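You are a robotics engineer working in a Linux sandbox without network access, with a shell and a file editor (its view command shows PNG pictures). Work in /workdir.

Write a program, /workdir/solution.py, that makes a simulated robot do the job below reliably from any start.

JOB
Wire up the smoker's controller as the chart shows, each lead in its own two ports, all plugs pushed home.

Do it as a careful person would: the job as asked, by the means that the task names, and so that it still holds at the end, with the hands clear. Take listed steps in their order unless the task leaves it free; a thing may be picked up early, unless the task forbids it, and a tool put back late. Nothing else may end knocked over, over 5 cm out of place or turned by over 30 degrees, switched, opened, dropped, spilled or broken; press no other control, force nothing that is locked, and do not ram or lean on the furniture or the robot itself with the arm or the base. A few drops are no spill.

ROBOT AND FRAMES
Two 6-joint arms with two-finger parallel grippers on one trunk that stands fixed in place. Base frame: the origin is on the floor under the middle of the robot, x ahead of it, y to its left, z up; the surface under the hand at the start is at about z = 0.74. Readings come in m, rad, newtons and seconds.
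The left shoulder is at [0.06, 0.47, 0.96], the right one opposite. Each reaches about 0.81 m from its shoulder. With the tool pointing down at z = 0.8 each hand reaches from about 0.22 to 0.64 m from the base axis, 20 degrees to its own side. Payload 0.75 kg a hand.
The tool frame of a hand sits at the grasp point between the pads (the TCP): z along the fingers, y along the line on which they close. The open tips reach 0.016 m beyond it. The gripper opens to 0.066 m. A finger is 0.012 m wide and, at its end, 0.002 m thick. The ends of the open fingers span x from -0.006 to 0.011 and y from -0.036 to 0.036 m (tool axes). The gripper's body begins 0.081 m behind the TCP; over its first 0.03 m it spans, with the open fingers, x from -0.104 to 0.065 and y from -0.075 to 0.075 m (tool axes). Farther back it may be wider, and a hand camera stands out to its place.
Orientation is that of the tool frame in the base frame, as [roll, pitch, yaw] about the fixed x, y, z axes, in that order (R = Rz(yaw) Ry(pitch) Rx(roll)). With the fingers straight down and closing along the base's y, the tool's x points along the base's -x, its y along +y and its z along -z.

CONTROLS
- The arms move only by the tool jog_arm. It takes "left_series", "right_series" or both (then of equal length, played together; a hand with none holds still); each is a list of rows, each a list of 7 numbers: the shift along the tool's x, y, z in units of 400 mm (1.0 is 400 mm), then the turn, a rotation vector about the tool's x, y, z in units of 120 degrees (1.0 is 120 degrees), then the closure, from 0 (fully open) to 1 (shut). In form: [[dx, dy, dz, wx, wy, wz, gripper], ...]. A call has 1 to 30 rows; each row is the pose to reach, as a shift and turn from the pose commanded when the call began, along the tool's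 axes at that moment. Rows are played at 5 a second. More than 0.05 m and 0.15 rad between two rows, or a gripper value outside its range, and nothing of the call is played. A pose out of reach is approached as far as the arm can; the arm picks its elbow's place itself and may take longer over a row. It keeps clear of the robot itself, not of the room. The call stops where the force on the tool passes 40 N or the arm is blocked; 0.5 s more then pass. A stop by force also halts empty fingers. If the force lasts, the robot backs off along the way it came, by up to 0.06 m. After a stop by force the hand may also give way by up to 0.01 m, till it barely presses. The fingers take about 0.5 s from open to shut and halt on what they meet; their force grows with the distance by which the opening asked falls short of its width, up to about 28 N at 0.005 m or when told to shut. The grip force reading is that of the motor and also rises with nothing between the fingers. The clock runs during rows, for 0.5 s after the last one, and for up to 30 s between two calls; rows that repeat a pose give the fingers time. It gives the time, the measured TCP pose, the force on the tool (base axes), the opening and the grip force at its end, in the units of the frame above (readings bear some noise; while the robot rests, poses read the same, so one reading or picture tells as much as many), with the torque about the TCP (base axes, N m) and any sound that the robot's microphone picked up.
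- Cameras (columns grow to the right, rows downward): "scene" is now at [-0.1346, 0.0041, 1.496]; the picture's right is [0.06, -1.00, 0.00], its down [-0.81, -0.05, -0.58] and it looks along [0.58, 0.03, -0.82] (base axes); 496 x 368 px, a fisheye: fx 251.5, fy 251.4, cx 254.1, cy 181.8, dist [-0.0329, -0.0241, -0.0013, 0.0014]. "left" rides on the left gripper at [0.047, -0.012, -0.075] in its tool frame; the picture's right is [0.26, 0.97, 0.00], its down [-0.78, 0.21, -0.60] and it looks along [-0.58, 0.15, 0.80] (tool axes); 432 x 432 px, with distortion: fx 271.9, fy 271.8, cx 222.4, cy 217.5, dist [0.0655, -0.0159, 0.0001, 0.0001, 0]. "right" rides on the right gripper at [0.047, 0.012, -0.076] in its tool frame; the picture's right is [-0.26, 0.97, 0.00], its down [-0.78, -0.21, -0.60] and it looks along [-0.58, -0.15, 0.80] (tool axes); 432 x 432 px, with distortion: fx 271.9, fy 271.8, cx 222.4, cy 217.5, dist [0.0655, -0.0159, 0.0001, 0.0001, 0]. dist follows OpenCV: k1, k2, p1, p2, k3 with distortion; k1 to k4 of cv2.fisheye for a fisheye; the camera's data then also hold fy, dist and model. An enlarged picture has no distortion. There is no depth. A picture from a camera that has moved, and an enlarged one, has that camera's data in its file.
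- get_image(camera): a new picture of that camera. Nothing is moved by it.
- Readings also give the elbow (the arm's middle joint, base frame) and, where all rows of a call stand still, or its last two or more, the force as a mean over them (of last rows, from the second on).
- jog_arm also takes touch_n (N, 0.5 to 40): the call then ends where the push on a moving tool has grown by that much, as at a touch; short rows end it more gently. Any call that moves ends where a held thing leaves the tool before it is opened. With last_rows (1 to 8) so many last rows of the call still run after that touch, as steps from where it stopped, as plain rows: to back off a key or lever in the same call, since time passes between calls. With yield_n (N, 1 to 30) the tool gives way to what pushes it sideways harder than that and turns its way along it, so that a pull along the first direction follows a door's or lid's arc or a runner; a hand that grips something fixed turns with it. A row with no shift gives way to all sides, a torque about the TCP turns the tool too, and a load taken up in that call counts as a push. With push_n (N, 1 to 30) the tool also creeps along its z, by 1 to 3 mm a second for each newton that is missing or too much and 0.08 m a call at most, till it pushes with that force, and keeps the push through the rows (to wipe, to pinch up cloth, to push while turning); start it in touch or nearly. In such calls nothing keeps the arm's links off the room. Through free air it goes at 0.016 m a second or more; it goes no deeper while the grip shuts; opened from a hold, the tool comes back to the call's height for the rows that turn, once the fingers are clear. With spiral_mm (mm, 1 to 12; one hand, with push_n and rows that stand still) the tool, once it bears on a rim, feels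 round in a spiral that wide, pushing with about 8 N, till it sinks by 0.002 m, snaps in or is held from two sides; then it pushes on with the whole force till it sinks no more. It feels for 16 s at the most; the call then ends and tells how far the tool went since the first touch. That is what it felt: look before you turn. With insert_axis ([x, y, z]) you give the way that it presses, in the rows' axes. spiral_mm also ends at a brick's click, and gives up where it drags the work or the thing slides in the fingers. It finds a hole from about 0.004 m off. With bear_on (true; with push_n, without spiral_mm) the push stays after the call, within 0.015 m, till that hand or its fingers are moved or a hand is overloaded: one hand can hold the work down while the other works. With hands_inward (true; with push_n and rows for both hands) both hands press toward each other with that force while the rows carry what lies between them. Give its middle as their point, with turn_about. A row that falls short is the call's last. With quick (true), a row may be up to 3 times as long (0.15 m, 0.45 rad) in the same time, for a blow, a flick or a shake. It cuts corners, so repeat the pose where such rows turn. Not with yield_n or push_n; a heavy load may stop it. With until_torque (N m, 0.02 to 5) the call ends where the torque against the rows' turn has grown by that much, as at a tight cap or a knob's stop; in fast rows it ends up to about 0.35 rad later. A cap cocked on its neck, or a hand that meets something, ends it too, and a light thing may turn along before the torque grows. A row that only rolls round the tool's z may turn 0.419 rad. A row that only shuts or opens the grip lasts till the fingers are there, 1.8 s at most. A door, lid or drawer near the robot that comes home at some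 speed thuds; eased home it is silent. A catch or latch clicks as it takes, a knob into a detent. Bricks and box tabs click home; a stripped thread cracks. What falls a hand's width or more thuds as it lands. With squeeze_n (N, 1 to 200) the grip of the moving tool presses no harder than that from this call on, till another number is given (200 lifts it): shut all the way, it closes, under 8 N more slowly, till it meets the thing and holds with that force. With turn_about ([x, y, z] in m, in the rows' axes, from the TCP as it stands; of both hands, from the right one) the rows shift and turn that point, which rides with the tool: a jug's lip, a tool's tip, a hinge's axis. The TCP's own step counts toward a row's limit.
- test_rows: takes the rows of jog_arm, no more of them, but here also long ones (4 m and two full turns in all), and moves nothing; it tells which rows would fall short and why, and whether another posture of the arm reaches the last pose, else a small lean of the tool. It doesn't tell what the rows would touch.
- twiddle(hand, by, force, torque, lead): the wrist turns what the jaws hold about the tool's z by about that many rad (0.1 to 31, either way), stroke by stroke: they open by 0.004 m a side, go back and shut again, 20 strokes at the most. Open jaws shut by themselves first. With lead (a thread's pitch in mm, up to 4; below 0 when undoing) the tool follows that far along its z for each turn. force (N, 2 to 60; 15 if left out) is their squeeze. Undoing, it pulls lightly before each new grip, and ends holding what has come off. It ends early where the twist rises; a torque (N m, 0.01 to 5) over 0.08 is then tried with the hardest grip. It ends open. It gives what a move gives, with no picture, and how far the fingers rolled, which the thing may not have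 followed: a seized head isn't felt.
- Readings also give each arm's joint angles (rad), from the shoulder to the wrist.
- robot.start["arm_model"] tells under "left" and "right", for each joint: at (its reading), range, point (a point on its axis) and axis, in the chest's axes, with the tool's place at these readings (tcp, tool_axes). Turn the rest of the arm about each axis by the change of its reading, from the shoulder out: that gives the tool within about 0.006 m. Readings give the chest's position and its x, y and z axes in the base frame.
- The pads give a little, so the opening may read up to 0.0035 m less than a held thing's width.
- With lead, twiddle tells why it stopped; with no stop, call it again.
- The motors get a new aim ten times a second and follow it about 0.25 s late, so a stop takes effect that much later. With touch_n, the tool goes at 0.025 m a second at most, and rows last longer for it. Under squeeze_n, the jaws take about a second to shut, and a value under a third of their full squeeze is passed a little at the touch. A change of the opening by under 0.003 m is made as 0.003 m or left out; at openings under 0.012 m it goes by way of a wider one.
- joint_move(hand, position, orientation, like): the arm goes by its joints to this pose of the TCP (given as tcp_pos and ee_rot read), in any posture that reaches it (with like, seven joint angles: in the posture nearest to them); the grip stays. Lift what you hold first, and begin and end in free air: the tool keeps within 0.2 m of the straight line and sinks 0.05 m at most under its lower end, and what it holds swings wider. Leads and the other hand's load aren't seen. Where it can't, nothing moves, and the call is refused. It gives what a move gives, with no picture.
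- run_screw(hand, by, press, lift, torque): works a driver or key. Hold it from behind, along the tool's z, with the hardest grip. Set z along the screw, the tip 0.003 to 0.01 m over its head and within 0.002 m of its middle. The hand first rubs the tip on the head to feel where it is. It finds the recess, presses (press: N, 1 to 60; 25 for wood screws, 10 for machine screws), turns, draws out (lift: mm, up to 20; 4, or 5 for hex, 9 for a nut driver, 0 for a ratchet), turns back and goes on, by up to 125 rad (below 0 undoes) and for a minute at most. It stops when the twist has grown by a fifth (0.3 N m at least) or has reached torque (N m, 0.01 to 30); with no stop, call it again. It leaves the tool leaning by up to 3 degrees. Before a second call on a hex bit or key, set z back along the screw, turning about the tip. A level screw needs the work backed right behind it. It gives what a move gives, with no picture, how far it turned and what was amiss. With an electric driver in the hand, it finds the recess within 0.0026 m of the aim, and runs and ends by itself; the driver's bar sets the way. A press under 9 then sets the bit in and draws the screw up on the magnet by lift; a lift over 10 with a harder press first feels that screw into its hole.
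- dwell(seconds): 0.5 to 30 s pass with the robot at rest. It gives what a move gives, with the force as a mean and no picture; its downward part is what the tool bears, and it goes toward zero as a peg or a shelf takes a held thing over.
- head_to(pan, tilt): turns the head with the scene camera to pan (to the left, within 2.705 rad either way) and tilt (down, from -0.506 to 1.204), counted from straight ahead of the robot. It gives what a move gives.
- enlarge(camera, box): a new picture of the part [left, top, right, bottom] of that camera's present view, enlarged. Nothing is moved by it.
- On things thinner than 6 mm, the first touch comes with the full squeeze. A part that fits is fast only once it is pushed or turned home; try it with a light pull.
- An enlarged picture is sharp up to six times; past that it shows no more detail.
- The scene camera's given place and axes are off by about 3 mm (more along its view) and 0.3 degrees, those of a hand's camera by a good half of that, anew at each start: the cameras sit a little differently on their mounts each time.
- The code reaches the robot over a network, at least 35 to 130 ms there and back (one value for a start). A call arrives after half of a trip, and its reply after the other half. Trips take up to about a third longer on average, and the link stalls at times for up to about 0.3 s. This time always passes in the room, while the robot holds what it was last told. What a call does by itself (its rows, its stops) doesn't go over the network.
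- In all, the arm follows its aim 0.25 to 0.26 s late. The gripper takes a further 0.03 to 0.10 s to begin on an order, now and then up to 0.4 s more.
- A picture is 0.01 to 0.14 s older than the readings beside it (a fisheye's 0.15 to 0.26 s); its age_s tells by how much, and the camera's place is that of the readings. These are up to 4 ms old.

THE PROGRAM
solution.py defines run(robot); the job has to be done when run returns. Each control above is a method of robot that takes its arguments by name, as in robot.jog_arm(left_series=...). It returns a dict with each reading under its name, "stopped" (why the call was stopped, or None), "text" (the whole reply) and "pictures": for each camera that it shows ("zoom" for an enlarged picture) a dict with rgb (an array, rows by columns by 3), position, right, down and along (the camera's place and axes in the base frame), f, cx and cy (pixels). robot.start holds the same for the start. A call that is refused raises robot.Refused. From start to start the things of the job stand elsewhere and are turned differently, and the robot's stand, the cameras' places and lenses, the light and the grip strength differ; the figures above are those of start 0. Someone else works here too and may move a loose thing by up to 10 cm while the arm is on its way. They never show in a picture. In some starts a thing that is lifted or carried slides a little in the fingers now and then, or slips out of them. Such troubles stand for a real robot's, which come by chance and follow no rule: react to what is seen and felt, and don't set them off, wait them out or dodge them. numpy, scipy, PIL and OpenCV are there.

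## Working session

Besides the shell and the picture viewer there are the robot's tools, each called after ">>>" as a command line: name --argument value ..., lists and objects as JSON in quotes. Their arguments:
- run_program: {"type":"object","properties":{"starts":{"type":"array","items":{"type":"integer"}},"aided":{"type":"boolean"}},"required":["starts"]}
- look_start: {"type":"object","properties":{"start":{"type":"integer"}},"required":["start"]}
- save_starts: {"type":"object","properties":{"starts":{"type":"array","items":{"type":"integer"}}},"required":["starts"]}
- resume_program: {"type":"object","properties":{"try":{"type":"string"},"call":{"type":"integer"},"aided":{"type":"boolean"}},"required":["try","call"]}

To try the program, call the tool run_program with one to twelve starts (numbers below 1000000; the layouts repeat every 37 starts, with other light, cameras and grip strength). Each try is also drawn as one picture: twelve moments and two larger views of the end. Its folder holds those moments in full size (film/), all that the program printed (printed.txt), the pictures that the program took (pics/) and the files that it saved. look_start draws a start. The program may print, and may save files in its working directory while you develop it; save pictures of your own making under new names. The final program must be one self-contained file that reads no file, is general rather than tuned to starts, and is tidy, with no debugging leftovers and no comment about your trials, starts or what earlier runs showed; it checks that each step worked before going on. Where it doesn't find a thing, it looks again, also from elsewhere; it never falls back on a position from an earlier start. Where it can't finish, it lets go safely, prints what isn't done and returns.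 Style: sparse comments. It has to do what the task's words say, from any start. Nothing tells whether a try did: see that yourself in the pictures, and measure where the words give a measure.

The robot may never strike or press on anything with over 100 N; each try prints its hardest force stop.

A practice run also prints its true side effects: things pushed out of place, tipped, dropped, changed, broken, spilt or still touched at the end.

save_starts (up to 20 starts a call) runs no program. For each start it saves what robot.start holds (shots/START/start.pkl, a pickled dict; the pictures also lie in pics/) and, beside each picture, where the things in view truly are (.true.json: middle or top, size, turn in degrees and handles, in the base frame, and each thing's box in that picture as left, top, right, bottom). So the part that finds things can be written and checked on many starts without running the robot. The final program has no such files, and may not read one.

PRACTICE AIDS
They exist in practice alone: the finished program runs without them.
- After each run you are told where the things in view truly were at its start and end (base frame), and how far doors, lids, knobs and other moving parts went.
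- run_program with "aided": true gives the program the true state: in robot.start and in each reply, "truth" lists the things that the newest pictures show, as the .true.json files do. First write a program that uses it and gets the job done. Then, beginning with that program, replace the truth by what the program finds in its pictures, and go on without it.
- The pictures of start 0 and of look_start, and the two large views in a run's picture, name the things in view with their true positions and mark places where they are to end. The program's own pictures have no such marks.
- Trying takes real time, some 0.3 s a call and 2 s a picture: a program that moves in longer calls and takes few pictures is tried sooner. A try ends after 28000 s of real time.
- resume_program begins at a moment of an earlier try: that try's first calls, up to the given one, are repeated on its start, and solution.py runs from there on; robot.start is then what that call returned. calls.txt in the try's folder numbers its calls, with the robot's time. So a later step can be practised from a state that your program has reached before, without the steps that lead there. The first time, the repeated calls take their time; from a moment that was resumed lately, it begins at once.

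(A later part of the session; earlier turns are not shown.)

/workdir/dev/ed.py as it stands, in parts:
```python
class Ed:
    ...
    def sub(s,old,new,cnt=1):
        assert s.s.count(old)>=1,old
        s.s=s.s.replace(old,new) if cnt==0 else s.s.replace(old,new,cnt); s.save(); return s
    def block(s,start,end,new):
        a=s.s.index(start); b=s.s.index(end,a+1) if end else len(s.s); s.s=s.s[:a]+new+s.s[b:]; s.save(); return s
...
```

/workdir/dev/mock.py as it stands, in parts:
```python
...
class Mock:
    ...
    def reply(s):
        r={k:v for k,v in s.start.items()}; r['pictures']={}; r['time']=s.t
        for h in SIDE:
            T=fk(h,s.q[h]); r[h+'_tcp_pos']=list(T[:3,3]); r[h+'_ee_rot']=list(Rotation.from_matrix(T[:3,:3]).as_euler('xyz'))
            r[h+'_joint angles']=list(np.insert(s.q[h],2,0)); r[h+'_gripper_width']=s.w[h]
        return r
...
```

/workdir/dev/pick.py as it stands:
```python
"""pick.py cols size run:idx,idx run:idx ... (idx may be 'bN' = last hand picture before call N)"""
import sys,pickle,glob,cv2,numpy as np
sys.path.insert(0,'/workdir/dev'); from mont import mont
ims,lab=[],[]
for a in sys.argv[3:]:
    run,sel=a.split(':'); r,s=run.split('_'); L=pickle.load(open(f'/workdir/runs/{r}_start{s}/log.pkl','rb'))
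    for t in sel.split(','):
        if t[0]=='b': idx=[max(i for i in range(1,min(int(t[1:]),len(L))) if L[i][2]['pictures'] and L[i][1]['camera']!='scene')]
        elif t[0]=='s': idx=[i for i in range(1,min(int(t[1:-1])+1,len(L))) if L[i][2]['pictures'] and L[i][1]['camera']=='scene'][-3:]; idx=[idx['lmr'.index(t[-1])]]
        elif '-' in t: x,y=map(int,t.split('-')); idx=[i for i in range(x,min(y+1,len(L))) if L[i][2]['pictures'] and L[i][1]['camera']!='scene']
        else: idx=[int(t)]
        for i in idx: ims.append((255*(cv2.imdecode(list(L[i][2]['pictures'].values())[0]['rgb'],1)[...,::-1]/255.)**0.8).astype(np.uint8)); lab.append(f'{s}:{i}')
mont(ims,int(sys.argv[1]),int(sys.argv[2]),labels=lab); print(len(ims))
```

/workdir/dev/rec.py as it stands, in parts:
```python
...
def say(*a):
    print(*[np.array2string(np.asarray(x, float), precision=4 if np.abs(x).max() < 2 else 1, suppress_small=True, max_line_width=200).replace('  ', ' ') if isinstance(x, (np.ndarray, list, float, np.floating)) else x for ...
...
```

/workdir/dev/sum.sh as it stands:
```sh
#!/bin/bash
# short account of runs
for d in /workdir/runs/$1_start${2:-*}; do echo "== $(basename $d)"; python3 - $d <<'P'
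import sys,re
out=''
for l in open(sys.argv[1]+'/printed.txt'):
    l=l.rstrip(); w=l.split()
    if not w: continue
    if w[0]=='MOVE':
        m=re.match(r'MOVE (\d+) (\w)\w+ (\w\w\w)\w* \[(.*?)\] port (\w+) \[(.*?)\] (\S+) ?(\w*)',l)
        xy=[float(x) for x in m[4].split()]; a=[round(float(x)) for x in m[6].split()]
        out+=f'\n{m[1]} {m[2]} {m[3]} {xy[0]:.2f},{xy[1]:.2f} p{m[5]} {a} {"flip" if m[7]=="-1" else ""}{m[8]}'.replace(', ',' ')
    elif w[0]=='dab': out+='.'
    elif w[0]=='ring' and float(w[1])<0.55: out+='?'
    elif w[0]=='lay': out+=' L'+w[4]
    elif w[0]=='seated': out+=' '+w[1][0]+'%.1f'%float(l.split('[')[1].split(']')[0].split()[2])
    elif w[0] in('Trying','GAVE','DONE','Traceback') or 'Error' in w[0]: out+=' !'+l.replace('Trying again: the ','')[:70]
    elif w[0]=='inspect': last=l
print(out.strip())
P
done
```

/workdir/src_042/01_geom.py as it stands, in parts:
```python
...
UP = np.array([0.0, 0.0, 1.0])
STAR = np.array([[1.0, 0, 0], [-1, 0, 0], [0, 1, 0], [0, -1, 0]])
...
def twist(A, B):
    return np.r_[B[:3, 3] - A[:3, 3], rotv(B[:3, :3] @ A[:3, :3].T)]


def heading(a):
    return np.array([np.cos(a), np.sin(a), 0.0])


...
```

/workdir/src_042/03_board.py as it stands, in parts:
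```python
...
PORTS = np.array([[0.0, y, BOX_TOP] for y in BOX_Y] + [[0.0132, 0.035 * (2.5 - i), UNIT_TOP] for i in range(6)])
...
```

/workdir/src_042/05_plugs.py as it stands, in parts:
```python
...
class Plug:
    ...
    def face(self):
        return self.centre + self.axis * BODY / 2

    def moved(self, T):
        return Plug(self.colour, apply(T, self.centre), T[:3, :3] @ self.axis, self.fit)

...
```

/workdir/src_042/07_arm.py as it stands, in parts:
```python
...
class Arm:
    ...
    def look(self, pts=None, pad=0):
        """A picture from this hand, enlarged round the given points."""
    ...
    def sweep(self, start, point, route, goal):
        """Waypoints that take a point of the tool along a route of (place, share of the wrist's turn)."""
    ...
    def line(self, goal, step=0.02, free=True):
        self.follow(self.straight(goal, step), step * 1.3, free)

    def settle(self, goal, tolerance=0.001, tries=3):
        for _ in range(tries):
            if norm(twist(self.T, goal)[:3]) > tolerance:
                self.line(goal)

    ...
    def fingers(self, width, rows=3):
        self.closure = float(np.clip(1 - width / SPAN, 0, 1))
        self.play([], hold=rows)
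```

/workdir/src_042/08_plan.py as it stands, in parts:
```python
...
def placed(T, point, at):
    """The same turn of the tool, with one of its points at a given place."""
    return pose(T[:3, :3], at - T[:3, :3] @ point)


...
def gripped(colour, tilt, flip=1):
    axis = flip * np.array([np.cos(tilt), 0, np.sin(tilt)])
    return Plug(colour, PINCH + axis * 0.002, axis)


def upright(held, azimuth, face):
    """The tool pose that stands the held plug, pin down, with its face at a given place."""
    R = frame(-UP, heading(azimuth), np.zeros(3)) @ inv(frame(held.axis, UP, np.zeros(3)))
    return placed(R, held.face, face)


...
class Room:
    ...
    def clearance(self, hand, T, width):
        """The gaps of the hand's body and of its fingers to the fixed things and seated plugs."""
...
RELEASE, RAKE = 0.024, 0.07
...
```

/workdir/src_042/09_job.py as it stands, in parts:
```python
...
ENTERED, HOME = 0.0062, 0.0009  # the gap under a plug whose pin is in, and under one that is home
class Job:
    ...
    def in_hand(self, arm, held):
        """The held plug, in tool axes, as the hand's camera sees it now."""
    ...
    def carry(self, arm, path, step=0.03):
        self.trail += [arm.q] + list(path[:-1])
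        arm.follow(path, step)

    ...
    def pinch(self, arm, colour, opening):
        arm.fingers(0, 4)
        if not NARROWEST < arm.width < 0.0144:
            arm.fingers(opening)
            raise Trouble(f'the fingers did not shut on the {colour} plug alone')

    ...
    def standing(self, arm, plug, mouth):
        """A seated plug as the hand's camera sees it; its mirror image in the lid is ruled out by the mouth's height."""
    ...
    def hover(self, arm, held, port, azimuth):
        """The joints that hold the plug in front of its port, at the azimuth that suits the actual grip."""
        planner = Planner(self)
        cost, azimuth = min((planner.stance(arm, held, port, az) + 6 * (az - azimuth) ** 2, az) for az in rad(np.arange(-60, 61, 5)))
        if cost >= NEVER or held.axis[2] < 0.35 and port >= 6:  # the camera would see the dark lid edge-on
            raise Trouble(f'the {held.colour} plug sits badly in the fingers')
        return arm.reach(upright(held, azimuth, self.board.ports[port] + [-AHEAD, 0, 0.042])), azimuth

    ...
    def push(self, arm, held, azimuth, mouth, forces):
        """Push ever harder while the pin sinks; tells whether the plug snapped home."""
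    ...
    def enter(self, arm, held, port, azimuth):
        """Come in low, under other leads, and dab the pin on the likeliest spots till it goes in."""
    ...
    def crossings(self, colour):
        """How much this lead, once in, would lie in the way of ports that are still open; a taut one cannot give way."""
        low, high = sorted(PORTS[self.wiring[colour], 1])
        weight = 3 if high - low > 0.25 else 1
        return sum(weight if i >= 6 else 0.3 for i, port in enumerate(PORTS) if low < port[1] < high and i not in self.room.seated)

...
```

```bash
cd /workdir; cat src/05_plugs.py
```

```text
# Plugs

RADIUS, BODY, RELIEF = 0.0075, 0.028, 0.01
LYING, CABLE = TABLE + RADIUS, TABLE + 0.003
COLOURS = {'red': (-1, 12, 0.35), 'orange': (22, 8, 0.5), 'yellow': (50, 9, 0.42),
           'green': (130, 35, 0.22), 'blue': (221, 16, 0.35), 'purple': (266, 24, 0.25)}


def white_point(rgb):
    px = rgb.reshape(-1, 3).astype(np.float32)
    px = px[(px.min(1) > 30) & (px.max(1) < 245)]
    return np.median(px / px.mean(1, keepdims=True), 0)


def colour_map(rgb, colour):
    hue, width, least = COLOURS[colour]
    h, s, v = cv2.split(cv2.cvtColor(blur(rgb, 0.7) / 255, cv2.COLOR_RGB2HSV))
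    off = np.abs((h - hue + 180) % 360 - 180)
    return np.clip((width - off) / 3 + 0.5, 0, 1) * np.clip((s - least) / 0.12 + 0.5, 0, 1) * np.clip(s * v / 0.025 - 0.7, 0, 1)


class Plug:
    def __init__(self, colour, centre, axis, fit=0.0):
        self.colour, self.centre, self.axis, self.fit = colour, np.array(centre, float), unit(axis), fit

    @property
    def face(self):
        return self.centre + self.axis * BODY / 2

    def moved(self, T):
        return Plug(self.colour, apply(T, self.centre), T[:3, :3] @ self.axis, self.fit)

    def rims(self):
        u, v = across(self.axis)
        a = np.linspace(0, 2 * np.pi, 36, endpoint=False)[:, None]
        ring = np.cos(a) * u + np.sin(a) * v
        return np.vstack([self.face - self.axis * s + ring * (0.99 * RADIUS - r)
                          for s, r in ((0, 0), (BODY - 0.001, 0), (BODY, 0.001))])


def resting(plug, pin):
    """How far a plug is from lying on the table, flat or propped on its pin."""
    sine, cosine = plug.axis[2], norm(plug.axis[:2])
    height = max(RADIUS * cosine + BODY / 2 * (np.hypot(sine, 0.03) - 0.03), 0.002 * cosine - (BODY / 2 + pin) * sine)
    off = np.array([(plug.centre[2] - TABLE - height) / 0.001, sine / 0.1])
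    return np.sign(off) * np.sqrt(np.log1p(off ** 2))


def plug_patterns():
    """What a lying plug looks like from above at 1 mm a cell, for every turn."""
    cells = grid(-0.03, 0.03, -0.03, 0.03, 0.001, 0)
    out = []
    for turn in rad(np.arange(0, 360, 6)):
        ahead, aside = np.moveaxis(cells @ rz(turn), 2, 0)[:2]
        s, t = np.abs(ahead), np.abs(aside)
        body = (s < 0.0135) & (t > 0.003) & (t < 0.007)
        tail = (ahead < -0.016) & (s < 0.027) & (t < 0.0025)
        flanks = (s < 0.0135) & (t > 0.0085) & (t < 0.0125)
        nose = (ahead > 0.016) & (s < 0.025) & (t < 0.006)
        shoulders = (ahead < -0.017) & (s < 0.027) & (t > 0.0055) & (t < 0.009)
        parts = ((body, 0.85), (tail, 0.15), (flanks, -0.5), (nose, -0.25), (shoulders, -0.1))
        out.append((turn, np.float32(sum(w * m / m.sum() for m, w in parts))))
    return out


PATTERNS = plug_patterns()


def lead_mask(img, colour):
    mask = colour_map(img, colour)
    strength = blur(np.ptp(img, axis=2), 0.7) * (mask > 0.3)
    return mask * np.clip((strength / (ndimage.maximum_filter(strength, 9) + 1e-3) - 0.35) / 0.2, 0, 1)


def spot_plugs(mask, cells, colour):
    """Plugs in a colour mask of a level plane sampled at 1 mm, the clearest first."""
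    mask = np.pad(blur(mask, 0.8), 38)
    thick, found = blur(mask, 4.5), []
    for r, c in np.argwhere((thick == ndimage.maximum_filter(thick, 9)) & (thick > 0.5)):
        crop = mask[max(r - 38, 0):r + 39, max(c - 38, 0):c + 39]
        if crop.shape != (77, 77):
            continue
        scores = [cv2.matchTemplate(crop, pattern, cv2.TM_CCORR) for _, pattern in PATTERNS]
        k = int(np.argmax([s.max() for s in scores]))
        dr, dc = np.unravel_index(scores[k].argmax(), scores[k].shape)
        centre = cells[0, 0] - np.array([r + dr - 46, c + dc - 46, 0]) * 0.001
        found.append(Plug(colour, centre, heading(PATTERNS[k][0]), scores[k].max()))
    kept = []
    for p in sorted(found, key=lambda p: -p.fit):
        if p.fit > 0.56 and all(norm(p.centre - k.centre) > 0.015 for k in kept):
            kept.append(p)
    return kept


def crossings_under(masks, colour):
    """How many times other leads break this one's mask by lying over it."""
    others = ndimage.binary_dilation(np.max([m for c, m in masks.items() if c != colour], 0) > 0.4, iterations=3)
    labels, _ = ndimage.label(masks[colour] > 0.35, np.ones((3, 3)))
    parts = [k for k in np.unique(labels[others]) if k and np.sum(labels == k) > 30]
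    return max(len(parts) - 1, 0)


def outline(uv):
    order = cv2.convexHull(np.float32(uv), returnPoints=False).ravel()
    edges = np.roll(uv[order], -1, 0) - uv[order]
    order, edges = order[norm(edges, axis=1) > 1e-3], edges[norm(edges, axis=1) > 1e-3]
    normals = edges[:, ::-1] * [1, -1] / norm(edges, axis=1, keepdims=True)
    return order, edges, normals * np.sign(np.sum(normals * (uv[order] - uv.mean(0))))


def beyond(uv, pts):
    """How far pixels lie outside the convex outline of others."""
    order, _, normals = outline(uv)
    return (pts @ normals.T - (normals * uv[order]).sum(1)).max(1)


def plug_edges(view, plug, mask, rivals, img, reach):
    """The body's edges near its outline, but for those against other leads, which may lie in front of it."""
    rims = plug.rims()
    uv = view.project(rims)
    order, edges, normals = outline(uv)
    length = np.r_[0, np.cumsum(norm(edges, axis=1))]
    at = np.linspace(0, length[-1], 160, endpoint=False)
    k = np.searchsorted(length, at, 'right') - 1
    t = ((at - length[k]) / (length[k + 1] - length[k]))[:, None]
    pts, normals = uv[order[k]] + edges[k] * t, normals[k]
    scale = view.f / norm(plug.centre - view.eye)
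    stride = max(0.5, scale * 0.00005)
    steps = np.arange(-1, 1.001, 1 / (round(max(reach * scale, 2) / stride) + 5))
    steps = steps / (steps[1] - steps[0]) * stride
    lines = np.float32(pts[:, None] + normals[:, None] * steps[:, None])
    inner, outer, colours = (cv2.remap(a, lines, None, cv2.INTER_LINEAR) for a in (mask, rivals, img))
    change = norm(colours[:, 7:-3] - colours[:, 3:-7], axis=2)
    score = np.sqrt(change) * np.clip(2 * (inner[:, :-10] - inner[:, 10:]), 0, 1)
    j = np.clip(score.argmax(1), 1, score.shape[1] - 2)
    a, b, c = (score[np.arange(len(j)), j + d] for d in (-1, 0, 1))
    offset = steps[5 + j] + stride * np.clip(0.5 * (a - c) / np.minimum(a - 2 * b + c, -1e-9), -1, 1)
    tail = plug.centre - plug.axis * BODY / 2
    u, v = across(plug.axis)
    neck = view.project(np.array([tail - plug.axis * s + 0.0048 * (np.cos(a) * u + np.sin(a) * v)
                                  for s in (-0.002, RELIEF) for a in np.arange(0, 6.2, 0.52)]))
    ok = (b > 2.5) & view.inside(lines).all(1) & (beyond(neck, pts) > 0) & (outer[np.arange(len(j)), j + 10] < 0.5)
    return (pts + normals * offset[:, None])[ok]


def fit_plug(view, plug, prior, reaches=(0.004, 0.002, 0.0008, 0.0005), among_leads=True):
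    """Lay the body's outline on the picture; the result's fit is the share of it that is seen."""
    view.masks = view.masks or {colour: colour_map(view.rgb / view.white, colour) for colour in COLOURS}
    mask, img = view.masks[plug.colour], blur(view.rgb, 0.7)
    rivals = np.max([other for colour, other in view.masks.items() if colour != plug.colour], 0) * among_leads
    u, v = across(plug.axis)
    scale = view.f / norm(plug.centre - view.eye)

    def varied(x):
        return Plug(plug.colour, plug.centre + x[:3], plug.axis + u * x[3] + v * x[4])

    x = np.zeros(5)
    for reach in reaches:
        edge = plug_edges(view, varied(x), mask, rivals, img, reach)
        if len(edge) < 30:
            return Plug(plug.colour, plug.centre, plug.axis, 0.0)
        sigma = 0.3 + scale * (0.0001 + 0.1 * reach)

        def misfit(x):
            off = beyond(view.project(varied(x).rims()), edge) / sigma
            return np.r_[np.sign(off) * np.sqrt(np.log1p(off ** 2)) * 0.5, prior(varied(x))]

        x = least_squares(misfit, x, x_scale=[0.001] * 3 + [0.03] * 2, max_nfev=15).x
    result = varied(x)
    view.dbg = edge
    result.fit = np.sum(np.abs(beyond(view.project(result.rims()), edge)) < 0.6 + scale * 0.0003) / 160
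    return result
```

```bash
cd /workdir; dev/sum.sh 042 157; dev/sum.sh 042 153; sed -n '/MARK 535/,$p' runs/042_start157/printed.txt | grep -v '^$' | head -90; grep -n "finger_corners" -A14 src/0[2-4]*.py | head -40
```

```text
== 042_start157
66 r gre 0.29,-0.10 p4 [40 0 -40 20]  L0.17. T-0.7
108 r gre 0.31,-0.37 p11 [32 0 0 0] . T-0.1
151 l yel 0.43,0.40 p8 [40 0 -20 40]  L0.17. T-0.6
193 r yel 0.38,-0.21 p3 [32 30 0 0] . T0.3
228 l pur 0.27,0.05 p2 [40 0 20 -40]  L0.17.. T-0.5
278 l pur 0.39,0.27 p9 [24 15 -20 0] . T0.0
317 l red 0.33,-0.01 p0 [40 0 20 -40]  L0.17. T0.3
351 l red 0.37,0.49 p7 [40 0 0 0] . T-0.3
387 r blu 0.43,-0.51 p5 [40 15 -20 40]  L0.17. T-0.1
423 r blu 0.36,-0.42 p10 [32 0 0 0] . T0.3
457 r ora 0.46,-0.47 p6 [32 0 20 -40]  L0.17. T2.5
502 l ora 0.52,0.05 p1 [40 0 40 -20] UNPLUG L0.17. T-0.7
541 l ora 0.26,0.21 p6 [40 0 0 0] . T2.4
576 l ora 0.52,0.05 p6 [40 0 0 0] UNPLUG.. T2.6
625 l ora 0.52,0.05 p6 [40 0 0 0] UNPLUG.. T2.0
685 l ora 0.52,0.05 p6 [40 0 0 0] UNPLUG. T3.2
721 l ora 0.52,0.05 p6 [40 0 0 0] UNPLUG. T3.0 !GAVE UP no way was found to take what is left
== 042_start153
66 r gre 0.29,-0.48 p4 [40 0 40 -30]  L0.17. !right arm stopped in row 1 (right hand): the force on the tool passed 
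113 r gre 0.51,-0.28 p4 [32 0 50 -30] UNPLUG L0.17. T-0.8
159 r gre 0.33,-0.20 p11 [40 0 0 0] . T-0.7
199 r blu 0.34,-0.34 p5 [40 0 -20 40]  L0.17. T-0.5
236 r blu 0.40,-0.45 p10 [40 -15 0 0] . T0.1
274 l yel 0.40,0.29 p8 [32 0 -20 50]  L0.17.. T-0.5
322 r yel 0.42,-0.24 p3 [32 15 0 0] . T-0.2
357 l pur 0.29,0.33 p2 [40 0 30 -20]  L0.17. T2.8
404 l pur 0.51,0.12 p2 [40 0 30 -20] UNPLUG L0.17. T-0.1
440 l pur 0.39,0.21 p9 [32 -30 -20 0] . T0.0
476 r ora 0.43,-0.14 p6 [40 -30 30 -20]  L0.17. T3.5
520 l ora 0.52,0.05 p1 [40 0 -50 10] UNPLUG L0.17. T0.2
562 l ora 0.32,0.14 p6 [32 0 0 0] .. T2.0
620 l ora 0.52,0.05 p6 [40 0 0 0] UNPLUG... F2.1
698 l ora 0.52,0.05 p6 [40 0 0 0] UNPLUG... T3.1
774 l ora 0.52,0.05 p6 [40 0 0 0] UNPLUG..?.. F3.0
859 l ora 0.52,0.05 p6 [40 0 0 0] UNPLUG.. F3.4
931 l red 0.38,0.07 p0 [40 0 20 -40]  L0.17. T0.1
966 l red 0.34,0.46 p7 [40 0 -10 0] . T0.3 !GAVE UP no way was found to take what is left
MARK 535 t 766
inspect 1:0.84/-0.2 0:0.76/-0.6 2:0.74/-0.4 7:0.77/-0.4 8:0.87/-0.5 9:0.83/-0.7 10:0.81/-1.5 11:0.82/-0.5 3:0.80/-0.3 5:0.63/0.8 4:0.69/-0.1
survey ora0:0.261/0.212/-156/0.90
options ora:-8.9
MOVE 541 left orange [0.2608 0.212 ] port 6 [40. 0. 0. 0.] 1 
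 sight 2 0.8875 [0.2612 0.2117 0.7474] [-0.9328 -0.3602 -0.0127]
 sight 2 0.8812 [0.2613 0.2117 0.7478] [-0.9331 -0.3591 -0.0193]
 sight 3 0.8812 [0.2613 0.2117 0.748 ] [-0.9331 -0.3591 -0.0181]
 down [40. 0. 0.] 0.034 [ 0.5702 -0.0284 0.314 ] [10.3 -6.2 -7.1]
 in hand 7 0.5125 [ 2.6 0.7 12.5] [ 0.9 39.7] 0.0134
 bring 0.13 0.5 24
 in hand 1 0.775 [ 2.2 0.8 13.3] [ 0.7 40.2] 0.0134
 ring 0.9532 [-0.2147 0.0464 0.0279]
 ring 0.9169 [-0.2399 0.1011 0.0012]
 in hand 1 0.775 [ 2.3 0.8 13.4] [ 0.4 38.6] 0.0134
 dab [0. 0.] [-0.4 -1. -2.4]
  push 7 [0.6 0.2 3.6] [ 1.3 -0.8 13. ] 
  push 11 [0.7167 0.0795 1.154 ] [-1.3 1.8 19.3] 
  push 15 [ 0.5907 0.2197 -0.5605] [-1.6 3.6 25.1] snap
 stands 0.7438 [-0.3 -0.2 2.4]
 seated True [-0.3 -0.2 2.4] [ 0.0136 0.0047 -0.9999]
MARK 570 t 812
inspect 1:0.71/-0.1 0:0.77/-0.6 2:0.72/-0.6 6:0.70/1.4 7:0.76/-0.5 8:0.87/-0.5 9:0.83/-0.6 10:0.78/-1.4 11:0.82/-0.5 3:0.79/-0.3 5:0.64/0.8 4:0.69/-0.1
survey
MOVE 576 left orange [0.5172 0.0455] port 6 [40. 0. 0. 0.] 1 UNPLUG
 stands 0.8063 [-1.6 -0.2 4.1]
 stands 0.7438 [-0.2 -0.1 3.1]
 stands 0.7812 [-1.4 -0.4 3.9]
 pull 8 [ 3.3 -3.5 22.3] [-0.2 -0.7 -6.1] 0.0136 pop
 in hand 1 0.7562 [ 3.8 0.5 10.7] [ 0.7 44. ] 0.0136
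 in hand 1 0.7875 [ 3.8 0.5 10.8] [ 0.8 44.1] 0.0136
 ring 0.9609 [-0.3947 -0.007  0.1882]
 ring 0.9072 [ 0.721  0.2331 -0.3444]
 in hand 7 0.5563 [ 3.8 0.5 11.1] [ 0.6 47.1] 0.0136
 dab [0. 0.] [ 2.1 -1.5 -0.1]
 dab [-0.5 0. ] [ 0.9891 0.4316 -1.4128]
  push 7 [1.5 0.4 6.2] [ 2.4 0.7 12.1] 
  push 11 [1.5 0.5 3.5] [ 2.5 -2.4 17. ] 
  push 15 [1.6693 0.4645 1.6593] [-4.6 6.7 23.5] 
 in hand 1 0.6062 [ 3.4 0.7 12.2] [ 0.2 47.7] 0.0136
  push 12 [1.173 0.2303 1.1251] [ 0.3 1.1 18.5] 
  push 16 [1.2776 0.1968 0.6024] [-3.7 4.8 25. ] 
  push 20 [1.4978 0.2208 0.4066] [ 4.6 -7.4 32.9] 
  push 24 [1.3856 0.3287 0.1095] [ 1.  1.6 36.4] 
 stands 0.6813 [ 1.5 -0.  2.6]
 seated True [ 1.5 -0.  2.6] [-0.0164 -0.0074 -0.9998]
MARK 619 t 874
inspect 1:0.67/-0.2 0:0.77/-0.7 2:0.68/-0.7 6:0.64/4.9 7:0.73/-0.1 8:0.87/-0.6 9:0.82/-0.6 10:0.78/-1.4 11:0.82/-0.5 3:0.79/-0.3 5:0.64/0.8 4:0.69/-0.1
survey
MOVE 625 left orange [0.5172 0.0455] port 6 [40. 0. 0. 0.] 1 UNPLUG
 stands 0.7438 [0.2 0.1 4.4]
 stands 0.675 [1.6 0.3 4.1]
 stands 0.6937 [1.6 0.1 3.7]
 pull 8 [ 1.7 -2.1 11. ] [ 2.8 -2.2 -8.1] 0.0136 pop
 in hand 1 0.8438 [ 4.5 0.6 10.3] [ 0.3 37.9] 0.0136
 in hand 1 0.8187 [ 4.5 0.7 10.4] [ 0.2 37.9] 0.0136
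 ring 0.9604 [-0.4818 0.2791 -0.0087]
 ring 0.9259 [ 0.5829 -0.0344 -0.3981]
 in hand 1 0.8125 [ 4.4 0.6 10.6] [ 0.2 38.2] 0.0136
 dab [0. 0.] [ 0.396  0.2692 -1.0491]
  push 7 [0.7 0.2 6.1] [ 7.5 -9.2 10.8] 
  push 11 [0.7 0.4 4.1] [ 4. -1. 14.6] 
  push 15 [0.5 0.3 2.3] [ 0.1 6.5 20.3] 
 in hand 1 0.7188 [ 4.5 0.6 10.3] [ 0.2 38.7] 0.0136
  push 12 [0.122 0.1992 1.8893] [ 3.7 -3.7 16.9] 
  push 16 [0.2196 0.2497 0.8849] [-2.1 7.8 23.3] 
  push 20 [0.1242 0.1025 0.1813] [ 6.5 -7.2 29.7] 
  push 24 [0.1633 0.0314 0.0963] [ 0.1 2. 34.5] 
 in hand 1 0.7375 [3.6 0.6 9.1] [ 0.2 40.1] 0.0136
 dab [0. 0.] [ 0.8587 -1.5728 1.7168]
  push 7 [-0.7 0.5 5.5] [0.3 4.4 8.3] 
  push 11 [-0.7 0.3 3.8] [ 4. -5. 16.2] 
  push 15 [-0.5 0.4 2.3] [ 5.1 -4.4 20.4] 
 in hand 1 0.7 [3.4 0.6 9.3] [ 0.1 41.6] 0.0136
  push 12 [0.2 0. 2. ] [-1.8 2.4 19.4] 
  push 16 [0.4275 0.0843 1.3281] [-1.4 -2.5 26. ] 
  push 20 [0.0928 0.1324 0.5302] [-2.6 3.2 29.3] 
  push 24 [-1.1982 -0.0028 -1.7  ] [-3.7 5.6 33.2] snap
 stands 0.7312 [-0.8 -0.1 2. ]
 seated True [-0.8 -0.1 2. ] [ 0.0147 -0.02  -0.9997]
MARK 679 t 948
inspect 1:0.74/-0.2 0:0.76/-0.5 2:0.73/-0.6 6:0.68/0.6 7:0.74/-0.1 8:0.87/-0.6 9:0.82/-0.6 10:0.81/-1.4 11:0.82/-0.5 3:0.79/-0.3 5:0.64/0.8 4:0.69/-0.1
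survey
MOVE 685 left orange [0.5172 0.0455] port 6 [40. 0. 0. 0.] 1 UNPLUG
 stands 0.8 [-2. -0.2 3.4]
 stands 0.7312 [-0.7 0.  2.7]
 stands 0.75 [-1.6 -0.1 3.1]
 pull 8 [ 5.8 -6.3 24.4] [ 4.7 -10.3 -6.3] 0.0137 pop
 in hand 1 0.8187 [ 4.  0.5 10.5] [ 0.7 43.5] 0.0136
 in hand 1 0.825 [ 4.  0.5 10.6] [ 0.7 43.7] 0.0136
src/04_locate.py:10:def finger_corners(width):
src/04_locate.py-11-    """Two fingers, each as a tip and a root of four corners, in tool axes."""
src/04_locate.py-12-    ends = ((0.016, -0.003, 0.007, 0.003), (-0.057, -0.028, 0.028, 0.022))
src/04_locate.py-13-    return np.array([[[x, side * (width / 2 + y), z] for z, x0, x1, thick in ends for x in (x0, x1) for y in (0, thick)]
src/04_locate.py-14-                     for side in (1, -1)])
src/04_locate.py-15-
src/04_locate.py-16-
src/04_locate.py-17-def detail(img):
src/04_locate.py-18-    return blur(img, 0.8) - blur(img, 4)
src/04_locate.py-19-
src/04_locate.py-20-
src/04_locate.py-21-def rough_place(view, board):
src/04_locate.py-22-    """Slide, turn and raise the camera till the print on the board's top faces lines up."""
src/04_locate.py-23-    step, pad, best = 0.002, 40, (0.0, view.T)
src/04_locate.py-24-    start, mid = view.T, view.on_plane(view.size * [0.5, 0.35], BOX_TOP)
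```

```bash
cd /workdir; python3 dev/pick.py 4 400 042_157:541-570 042_157:679-720 | tail -1; ls runs/042_start157 runs/042_start157/film | head -60
```

```text
18
runs/042_start157:
calls.txt
film
film.png
log.pkl
pics
printed.txt
solution.py
state_102.pkl
state_145.pkl
state_187.pkl
state_222.pkl
state_272.pkl
state_311.pkl
state_345.pkl
state_381.pkl
state_417.pkl
state_451.pkl
state_496.pkl
state_535.pkl
state_570.pkl
state_60.pkl
state_619.pkl
state_679.pkl
state_715.pkl
state_757.pkl

runs/042_start157/film:
00_0s.png
01_27s.png
02_67s.png
03_114s.png
04_171s.png
05_248s.png
06_384s.png
07_533s.png
08_696s.png
09_822s.png
10_963s.png
11_1114s.png
```

View /workdir/pics/m.png

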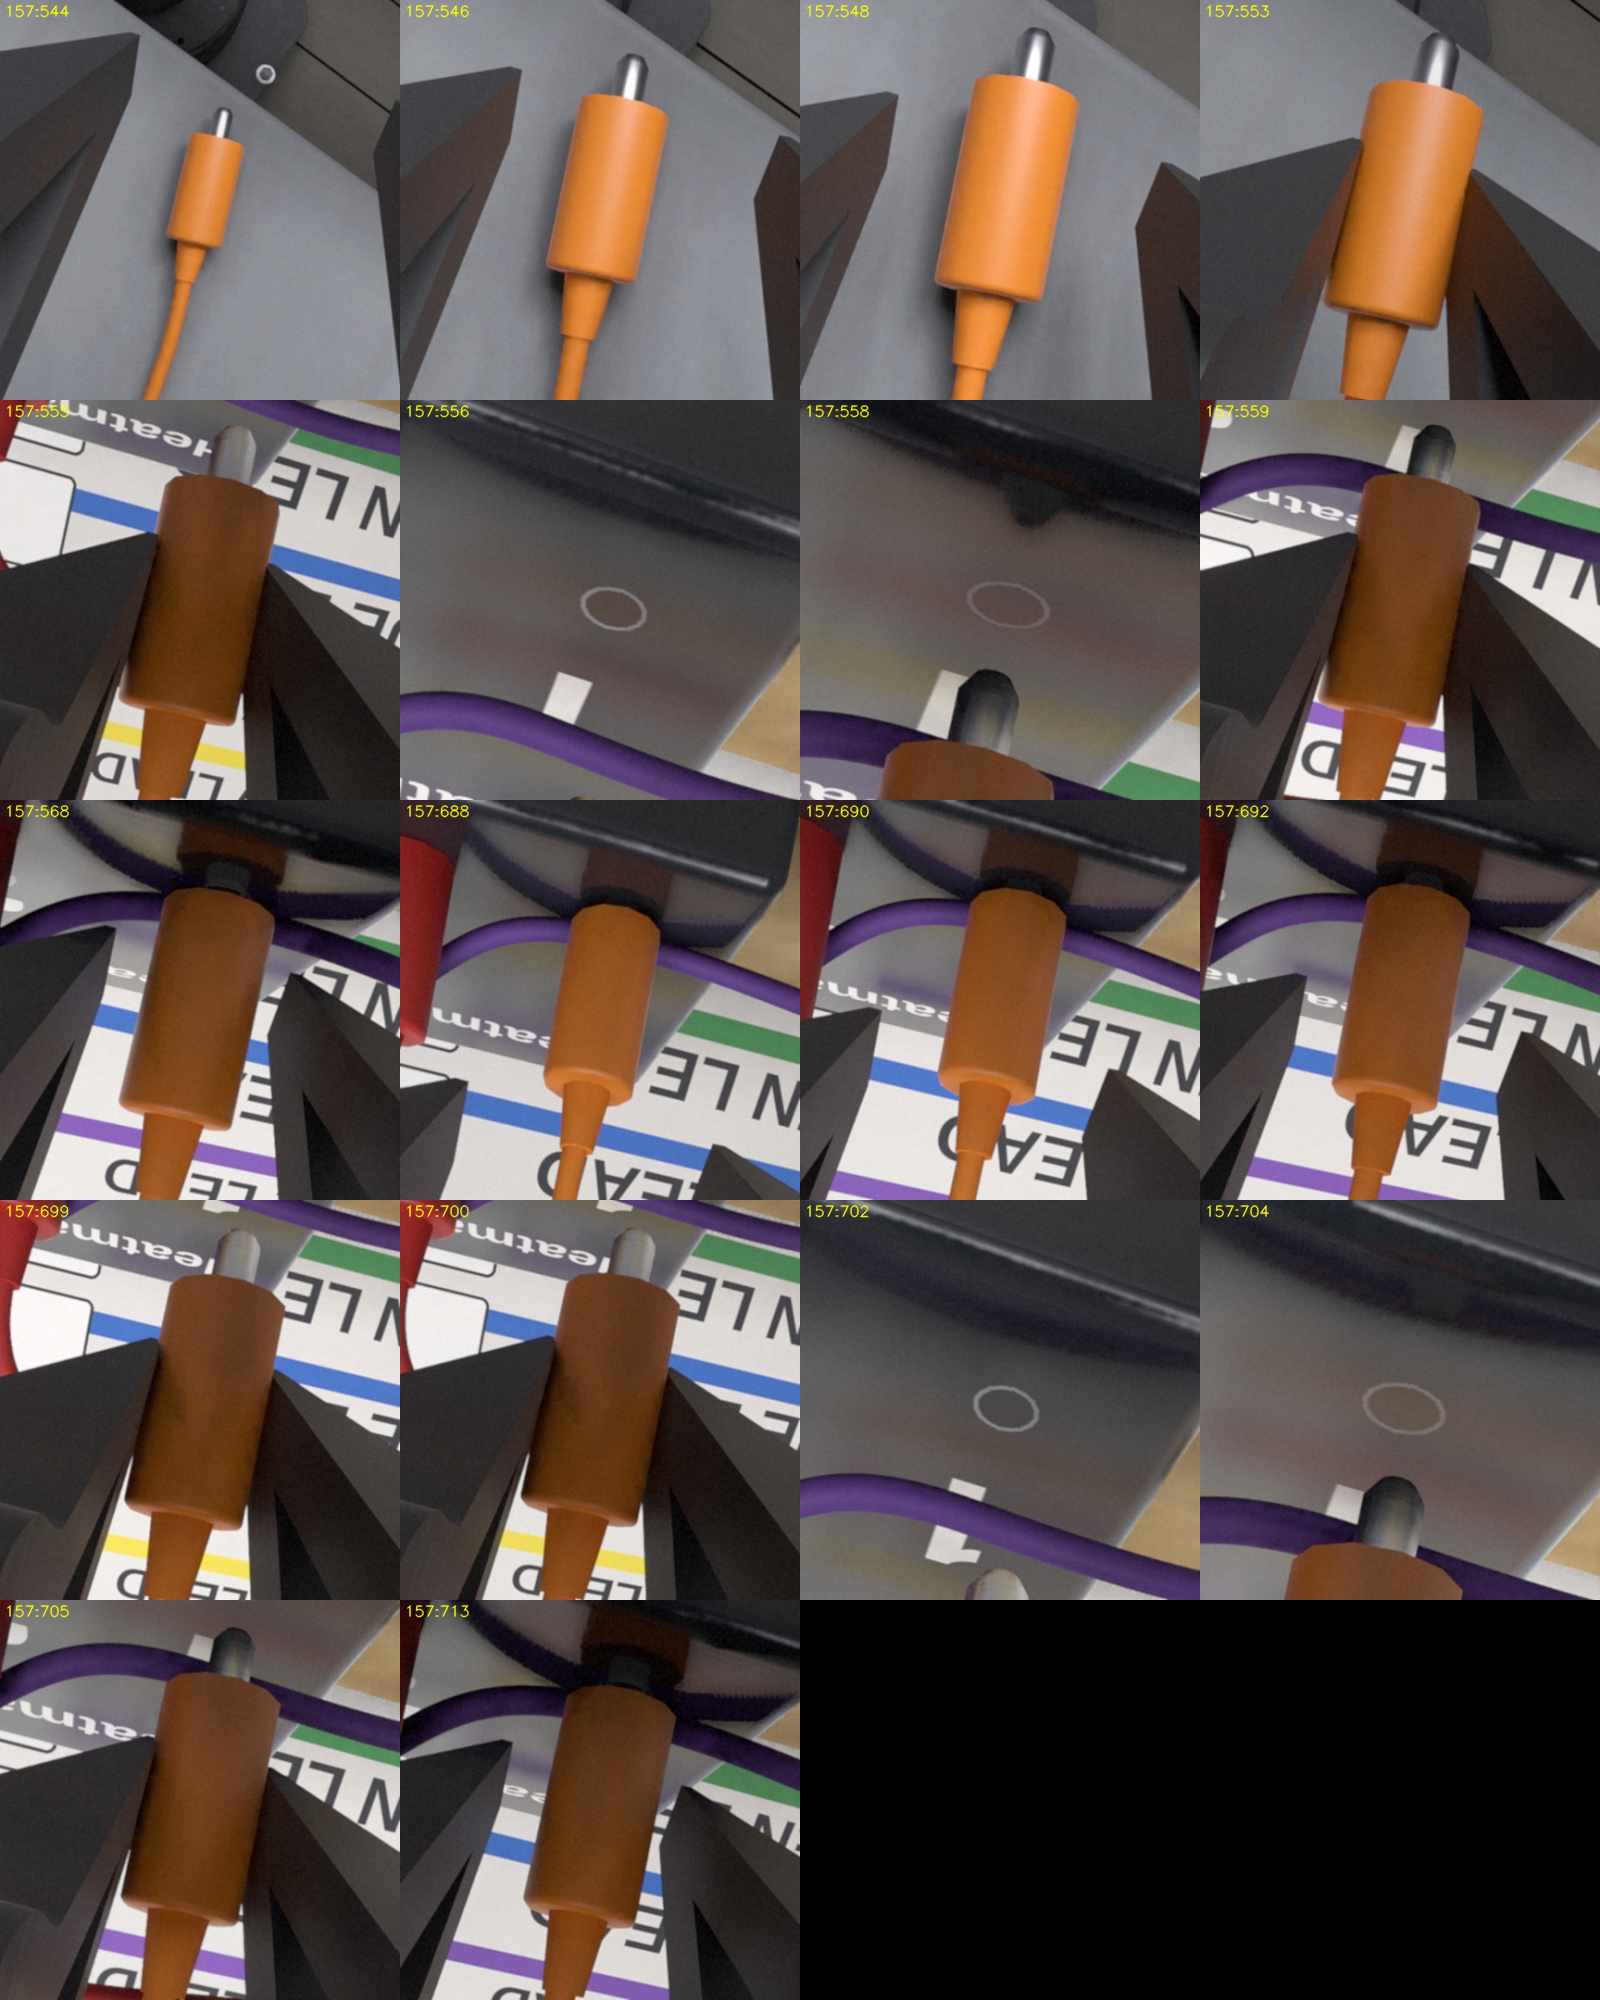

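```bash
cd /workdir; cat dev/stalls.py; python3 dev/stalls.py 029 030 032 034 037 042 2>&1 | tail -50; cat dev/ed.py; cat dev/order.py
```

```text
import glob,re,collections
W={'orange':(1,6),'red':(0,7),'yellow':(3,8),'purple':(2,9),'blue':(5,10),'green':(4,11)}
Y=[0.31,0.235,0.16,-0.16,-0.235,-0.31]+[0.035*(2.5-i) for i in range(6)]
tab=collections.defaultdict(lambda:[0,0,[]])
import sys
for d in sorted(sum((glob.glob(f'runs/{r}_*') for r in sys.argv[1:]),[])):
    seated=set(); tried=set(); port=None
    for l in open(d+'/printed.txt'):
        if l.startswith('inspect'): seated={int(a) for a,b in re.findall(r'(\d+):([\d.]+)/',l) if float(b)>0.3}
        elif l.startswith('MOVE'): port=re.search(r'port (\w+)',l)[1]; col=l.split()[3]
        elif l.startswith(' seated') and port not in tried:
            tried.add(port); p=int(port); h=float(l.split('[')[1].split(']')[0].split()[2])
            over=tuple(c[:3] for c,(a,b) in W.items() if a in seated and b in seated and min(Y[a],Y[b])<Y[p]<max(Y[a],Y[b]))
            t=tab[p,over]; t[0]+=1
            if h>1.3: t[1]+=1; t[2].append(d[5:].replace('_start','_')+f':{h:.1f}'+('' if sum(W[col])-p in seated else 'F'))
for k in sorted(tab): print(k,*tab[k])
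(0, ()) 60 1 ['030_55:2.2F']
(1, ()) 17 0 []
(1, ('red',)) 43 0 []
(2, ()) 20 1 ['042_153:2.8F']
(2, ('ora',)) 4 0 []
(2, ('ora', 'red')) 16 0 []
(2, ('red',)) 18 1 ['034_113:3.0F']
(3, ()) 3 0 []
(3, ('blu',)) 5 0 []
(3, ('blu', 'gre')) 50 1 ['037_126:1.9']
(3, ('gre',)) 2 0 []
(4, ()) 42 1 ['032_95:2.1F']
(4, ('blu',)) 17 0 []
(5, ()) 60 0 []
(6, ()) 8 0 []
(6, ('pur',)) 9 2 ['037_123:2.7F', '042_153:3.5F']
(6, ('red',)) 14 0 []
(6, ('red', 'pur')) 29 8 ['032_90:2.1F', '032_97:2.4', '034_113:2.2', '034_116:2.2', '037_130:2.1', '042_157:2.5F', '042_166:1.9', '042_168:2.0F']
(7, ()) 36 0 []
(7, ('pur',)) 24 0 []
(8, ()) 31 0 []
(8, ('pur',)) 29 1 ['030_54:3.0']
(9, ()) 29 0 []
(9, ('yel',)) 29 0 []
(10, ()) 55 1 ['034_111:1.6F']
(10, ('yel',)) 5 0 []
(11, ()) 38 0 []
(11, ('blu',)) 14 1 ['034_111:4.6']
(11, ('yel',)) 3 0 []
(11, ('yel', 'blu')) 3 0 []
class Ed:
    def __init__(s,name): import glob; s.p=glob.glob(f'/workdir/src/{name}*')[0]; s.s=open(s.p).read()
    def sub(s,old,new,cnt=1):
        assert s.s.count(old)>=1,old
        s.s=s.s.replace(old,new) if cnt==0 else s.s.replace(old,new,cnt); s.save(); return s
    def block(s,start,end,new):
        a=s.s.index(start); b=s.s.index(end,a+1) if end else len(s.s); s.s=s.s[:a]+new+s.s[b:]; s.save(); return s
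    def save(s): open(s.p,'w').write(s.s)
import glob,re,sys,numpy as np
rows=[]
for d in sorted(glob.glob('runs/03[02-9]_*')+glob.glob('runs/04*')):
    try: T=open(d+'/printed.txt').read().splitlines()
    except: continue
    ins=[{int(a):(float(b),float(c)) for a,b,c in re.findall(r'(\d+):([\d.]+)/(-?[\d.]+)',l)} for l in T if l.startswith('inspect')]
    if len(ins)<8 or len(ins[-1])<12: continue
    first={p:min(i for i,x in enumerate(ins) if p in x and x[p][0]>0.3) for p in range(12)}
    o=''
    for long_,short in (((0,7),6),((5,10),11)):
        before=max(first[p] for p in long_)<first[short]
        o+=f'  {"LONG-first" if before else "short-first"} box {ins[-1][long_[0]][1]:5.1f} ctl {ins[-1][long_[1]][1]:5.1f}'
    oth=max((ins[-1][p][1],p,ins[-1][p][0]) for p in range(12) if p not in (0,7,5,10))
    print(d[5:],o,' other max',oth)
```

```bash
cd /workdir; grep -h "^ seated" runs/03[2-9]_*/printed.txt runs/04*/printed.txt | python3 -c "
import sys,numpy as np
T=[];F=[]
for l in sys.stdin:
    h=float(l.split('[')[1].split(']')[0].split()[2]); (T if 'True' in l else F).append(h)
print(np.histogram(T,np.arange(-2,5,.3))); print(sorted(F))"
python3 - <<'E'
import sys; sys.path.insert(0,'dev')
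from ed import Ed
e=Ed('09')
e.sub("APPROACHES = (0.018, 0.0, -0.014)  # and comes down this far in front of it, in turn\n","APPROACHES = (0.018, 0.026, 0.0)  # and comes down this far in front of it, in turn\n")
e.block("    def insert(self","    def put_back",'''    def comb(self, arm, held, azimuth, foot):
        """Slide the open fingers along the lid past a standing plug, to draw a cable from under it."""
        def toe_at(ahead, height):
            return placed(upright(held, azimuth, foot), TOE, foot + heading(azimuth) * ahead + UP * height)

        far = next((x for x in (0.014, 0.011) if self.room.clearance(arm.hand, toe_at(x, 0.004), RELEASE)[1] > 0.001), 0.008)
        arm.line(toe_at(-0.014, 0.01))
        arm.line(toe_at(-0.014, 0.002))
        for ahead, height in ((-0.012, -0.001), (far, -0.001), (far, 0.013), (0, 0.013)):
            arm.line(toe_at(ahead, height), 0.005, free=False)
            say('  comb', ahead, height, twist(toe_at(ahead, height), arm.T)[:3] * 1000, arm.reply[arm.hand + '_force'], arm.heard)
            arm.look(foot + 0.03 * STAR + UP * 0.01, 10)  # dev

    def insert(self, arm, held, port, azimuth):
        held = self.in_hand(arm, held)
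        goal, azimuth = self.hover(arm, held, port, azimuth)
        if np.abs(goal - arm.q).max() > 0.1:
            self.carry(arm, arm.sweep(arm.q, held.centre, [], goal), 0.015)
        self.trail.append(arm.q)
        held, mouth, snapped = self.enter(arm, held, port, azimuth)
        self.trail, self.room.seated[port] = [], held.colour
        self.doubted.add(port)
        self.seatings[port] += 1
        self.heights.pop(port, None)
        plug = held.moved(arm.T)
        arm.fingers(RELEASE)
        plug = self.standing(arm, plug, mouth)
        for _ in range(2):
            if plug.face[2] - mouth[2] > HOME[snapped]:
                held, foot = gripped(held.colour, np.arcsin(held.axis[2])), plug.face * [1, 1, 0] + UP * mouth[2]
                self.comb(arm, held, azimuth, foot)
                plug = self.standing(arm, plug, mouth)
                arm.settle(upright(held, azimuth, plug.face), 0.0012, 2)
                self.pinch(arm, held.colour, RELEASE)
                snapped |= self.push(arm, held, azimuth, foot, (11, 15, 19))
                arm.fingers(RELEASE)
                plug = self.standing(arm, plug, mouth)
        say(' seated', snapped, (plug.face - mouth) * 1000, plug.axis)
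        if plug.face[2] - mouth[2] <= HOME[snapped]:
            self.doubted.discard(port)

''')
e.sub("ENTERED, HOME = 0.0062, 0.0009  # the gap under a plug whose pin is in, and under one that is home\n",
"ENTERED = 0.0062  # the gap under a plug whose pin is in\nHOME = (0.0009, 0.0014)  # and the most that is seen under one that is home, before and after it was heard to snap\nTOE = np.array([0.007, 0, 0.016])  # the fingertips' lower corner, in tool axes\n")
e.block("    def crossings(self","    def entanglement",'''    def crossings(self, colour):
        """How much this lead, once in, would lie in the way of open ports; a taut one cannot give way, a slack one sags."""
        box, own = PORTS[list(self.wiring[colour]), 1]
        under = [(i, y) for i, y in enumerate(PORTS[:, 1]) if (y - box) * (y - own) < 0 and i not in self.room.seated]
        return sum(0.3 if i < 6 else 3 if abs(box - own) > 0.25 else 6 if abs(y - own) > 0.09 else 1 for i, y in under)

''')
E
grep -n "wiring\[colour\] =\|wiring\[.*\] =" src/06_chart.py; sed -n 35,60p src/06_chart.py; grep -n "ENTERED\|HOME" src/*.py
```

```text
(array([  0,   0,   0,   6, 122, 151, 169, 109,  16,   8,   3,   1,   1,
         8,   3,   3,   3,   2,   1,   0,   0,   0,   0]), array([-2. , -1.7, -1.4, -1.1, -0.8, -0.5, -0.2,  0.1,  0.4,  0.7,  1. ,
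        1.3,  1.6,  1.9,  2.2,  2.5,  2.8,  3.1,  3.4,  3.7,  4. ,  4.3,
        4.6,  4.9]))
[2.0, 2.1, 2.1, 2.4, 3.0, 3.4, 4.6]

def read_chart(view, board):
    """Each colour's two ports, by likeness of the chart's print to the print beside the ports."""
    rows = stripes(view, board)
    colours = [colour for colour, _ in rows]
    if len(rows) < 5 or len(set(colours)) < len(rows):
        return None
    ends = np.float32([[u, 40 * k + 40] for k in range(len(rows)) for u in (50, 250)])
    H = cv2.findHomography(ends, np.float32([uv for _, uv in rows]).reshape(-1, 2), cv2.RANSAC, 3.0)[0]
    if H is None:
        return None
    flat = cv2.warpPerspective(gray(view.rgb), H, (420, 280), flags=cv2.INTER_LINEAR | cv2.WARP_INVERSE_MAP)
    colours += [colour for colour in COLOURS if colour not in colours]  # a hidden last row takes what is left
    wiring = {colour: [] for colour in colours}
    for first, columns, half, light in ((0, slice(275, 375), 0.027, False), (6, slice(14, 42), 0.012, True)):
        printed = [glyphs(gray(board.paint(grid(0.015, 0.0375, -half, half, 0.0005, 0) + port, port[2])), light)
                   for port in PORTS[first:first + 6]]
        charted = [glyphs(flat[40 * k + 17:40 * k + 46, columns], light) for k in range(6)]
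        likeness = np.array(charted) @ np.array(printed).T
        view.dbg = getattr(view, 'dbg', []) + [likeness]
        match = linear_sum_assignment(-likeness)[1]
        if np.sum((likeness.argmax(1) == match) & (likeness.max(1) > 0.55)) < 5:
            return None
        for colour, k in zip(colours, match):
            wiring[colour].append(first + int(k))
    return wiring
src/09_job.py:14:ENTERED = 0.0062  # the gap under a plug whose pin is in
src/09_job.py:15:HOME = (0.0009, 0.0014)  # and the most that is seen under one that is home, before and after it was heard to snap
src/09_job.py:451:            entering = face[2] < (pin - 0.001 if force < 8 else max(ENTERED, before[2] - 0.0012))
src/09_job.py:471:            return tip()[2] < ENTERED - pin and norm(tip()[:2]) < 0.006
src/09_job.py:541:            if plug.face[2] - mouth[2] > HOME[snapped]:
src/09_job.py:551:        if plug.face[2] - mouth[2] <= HOME[snapped]:
```

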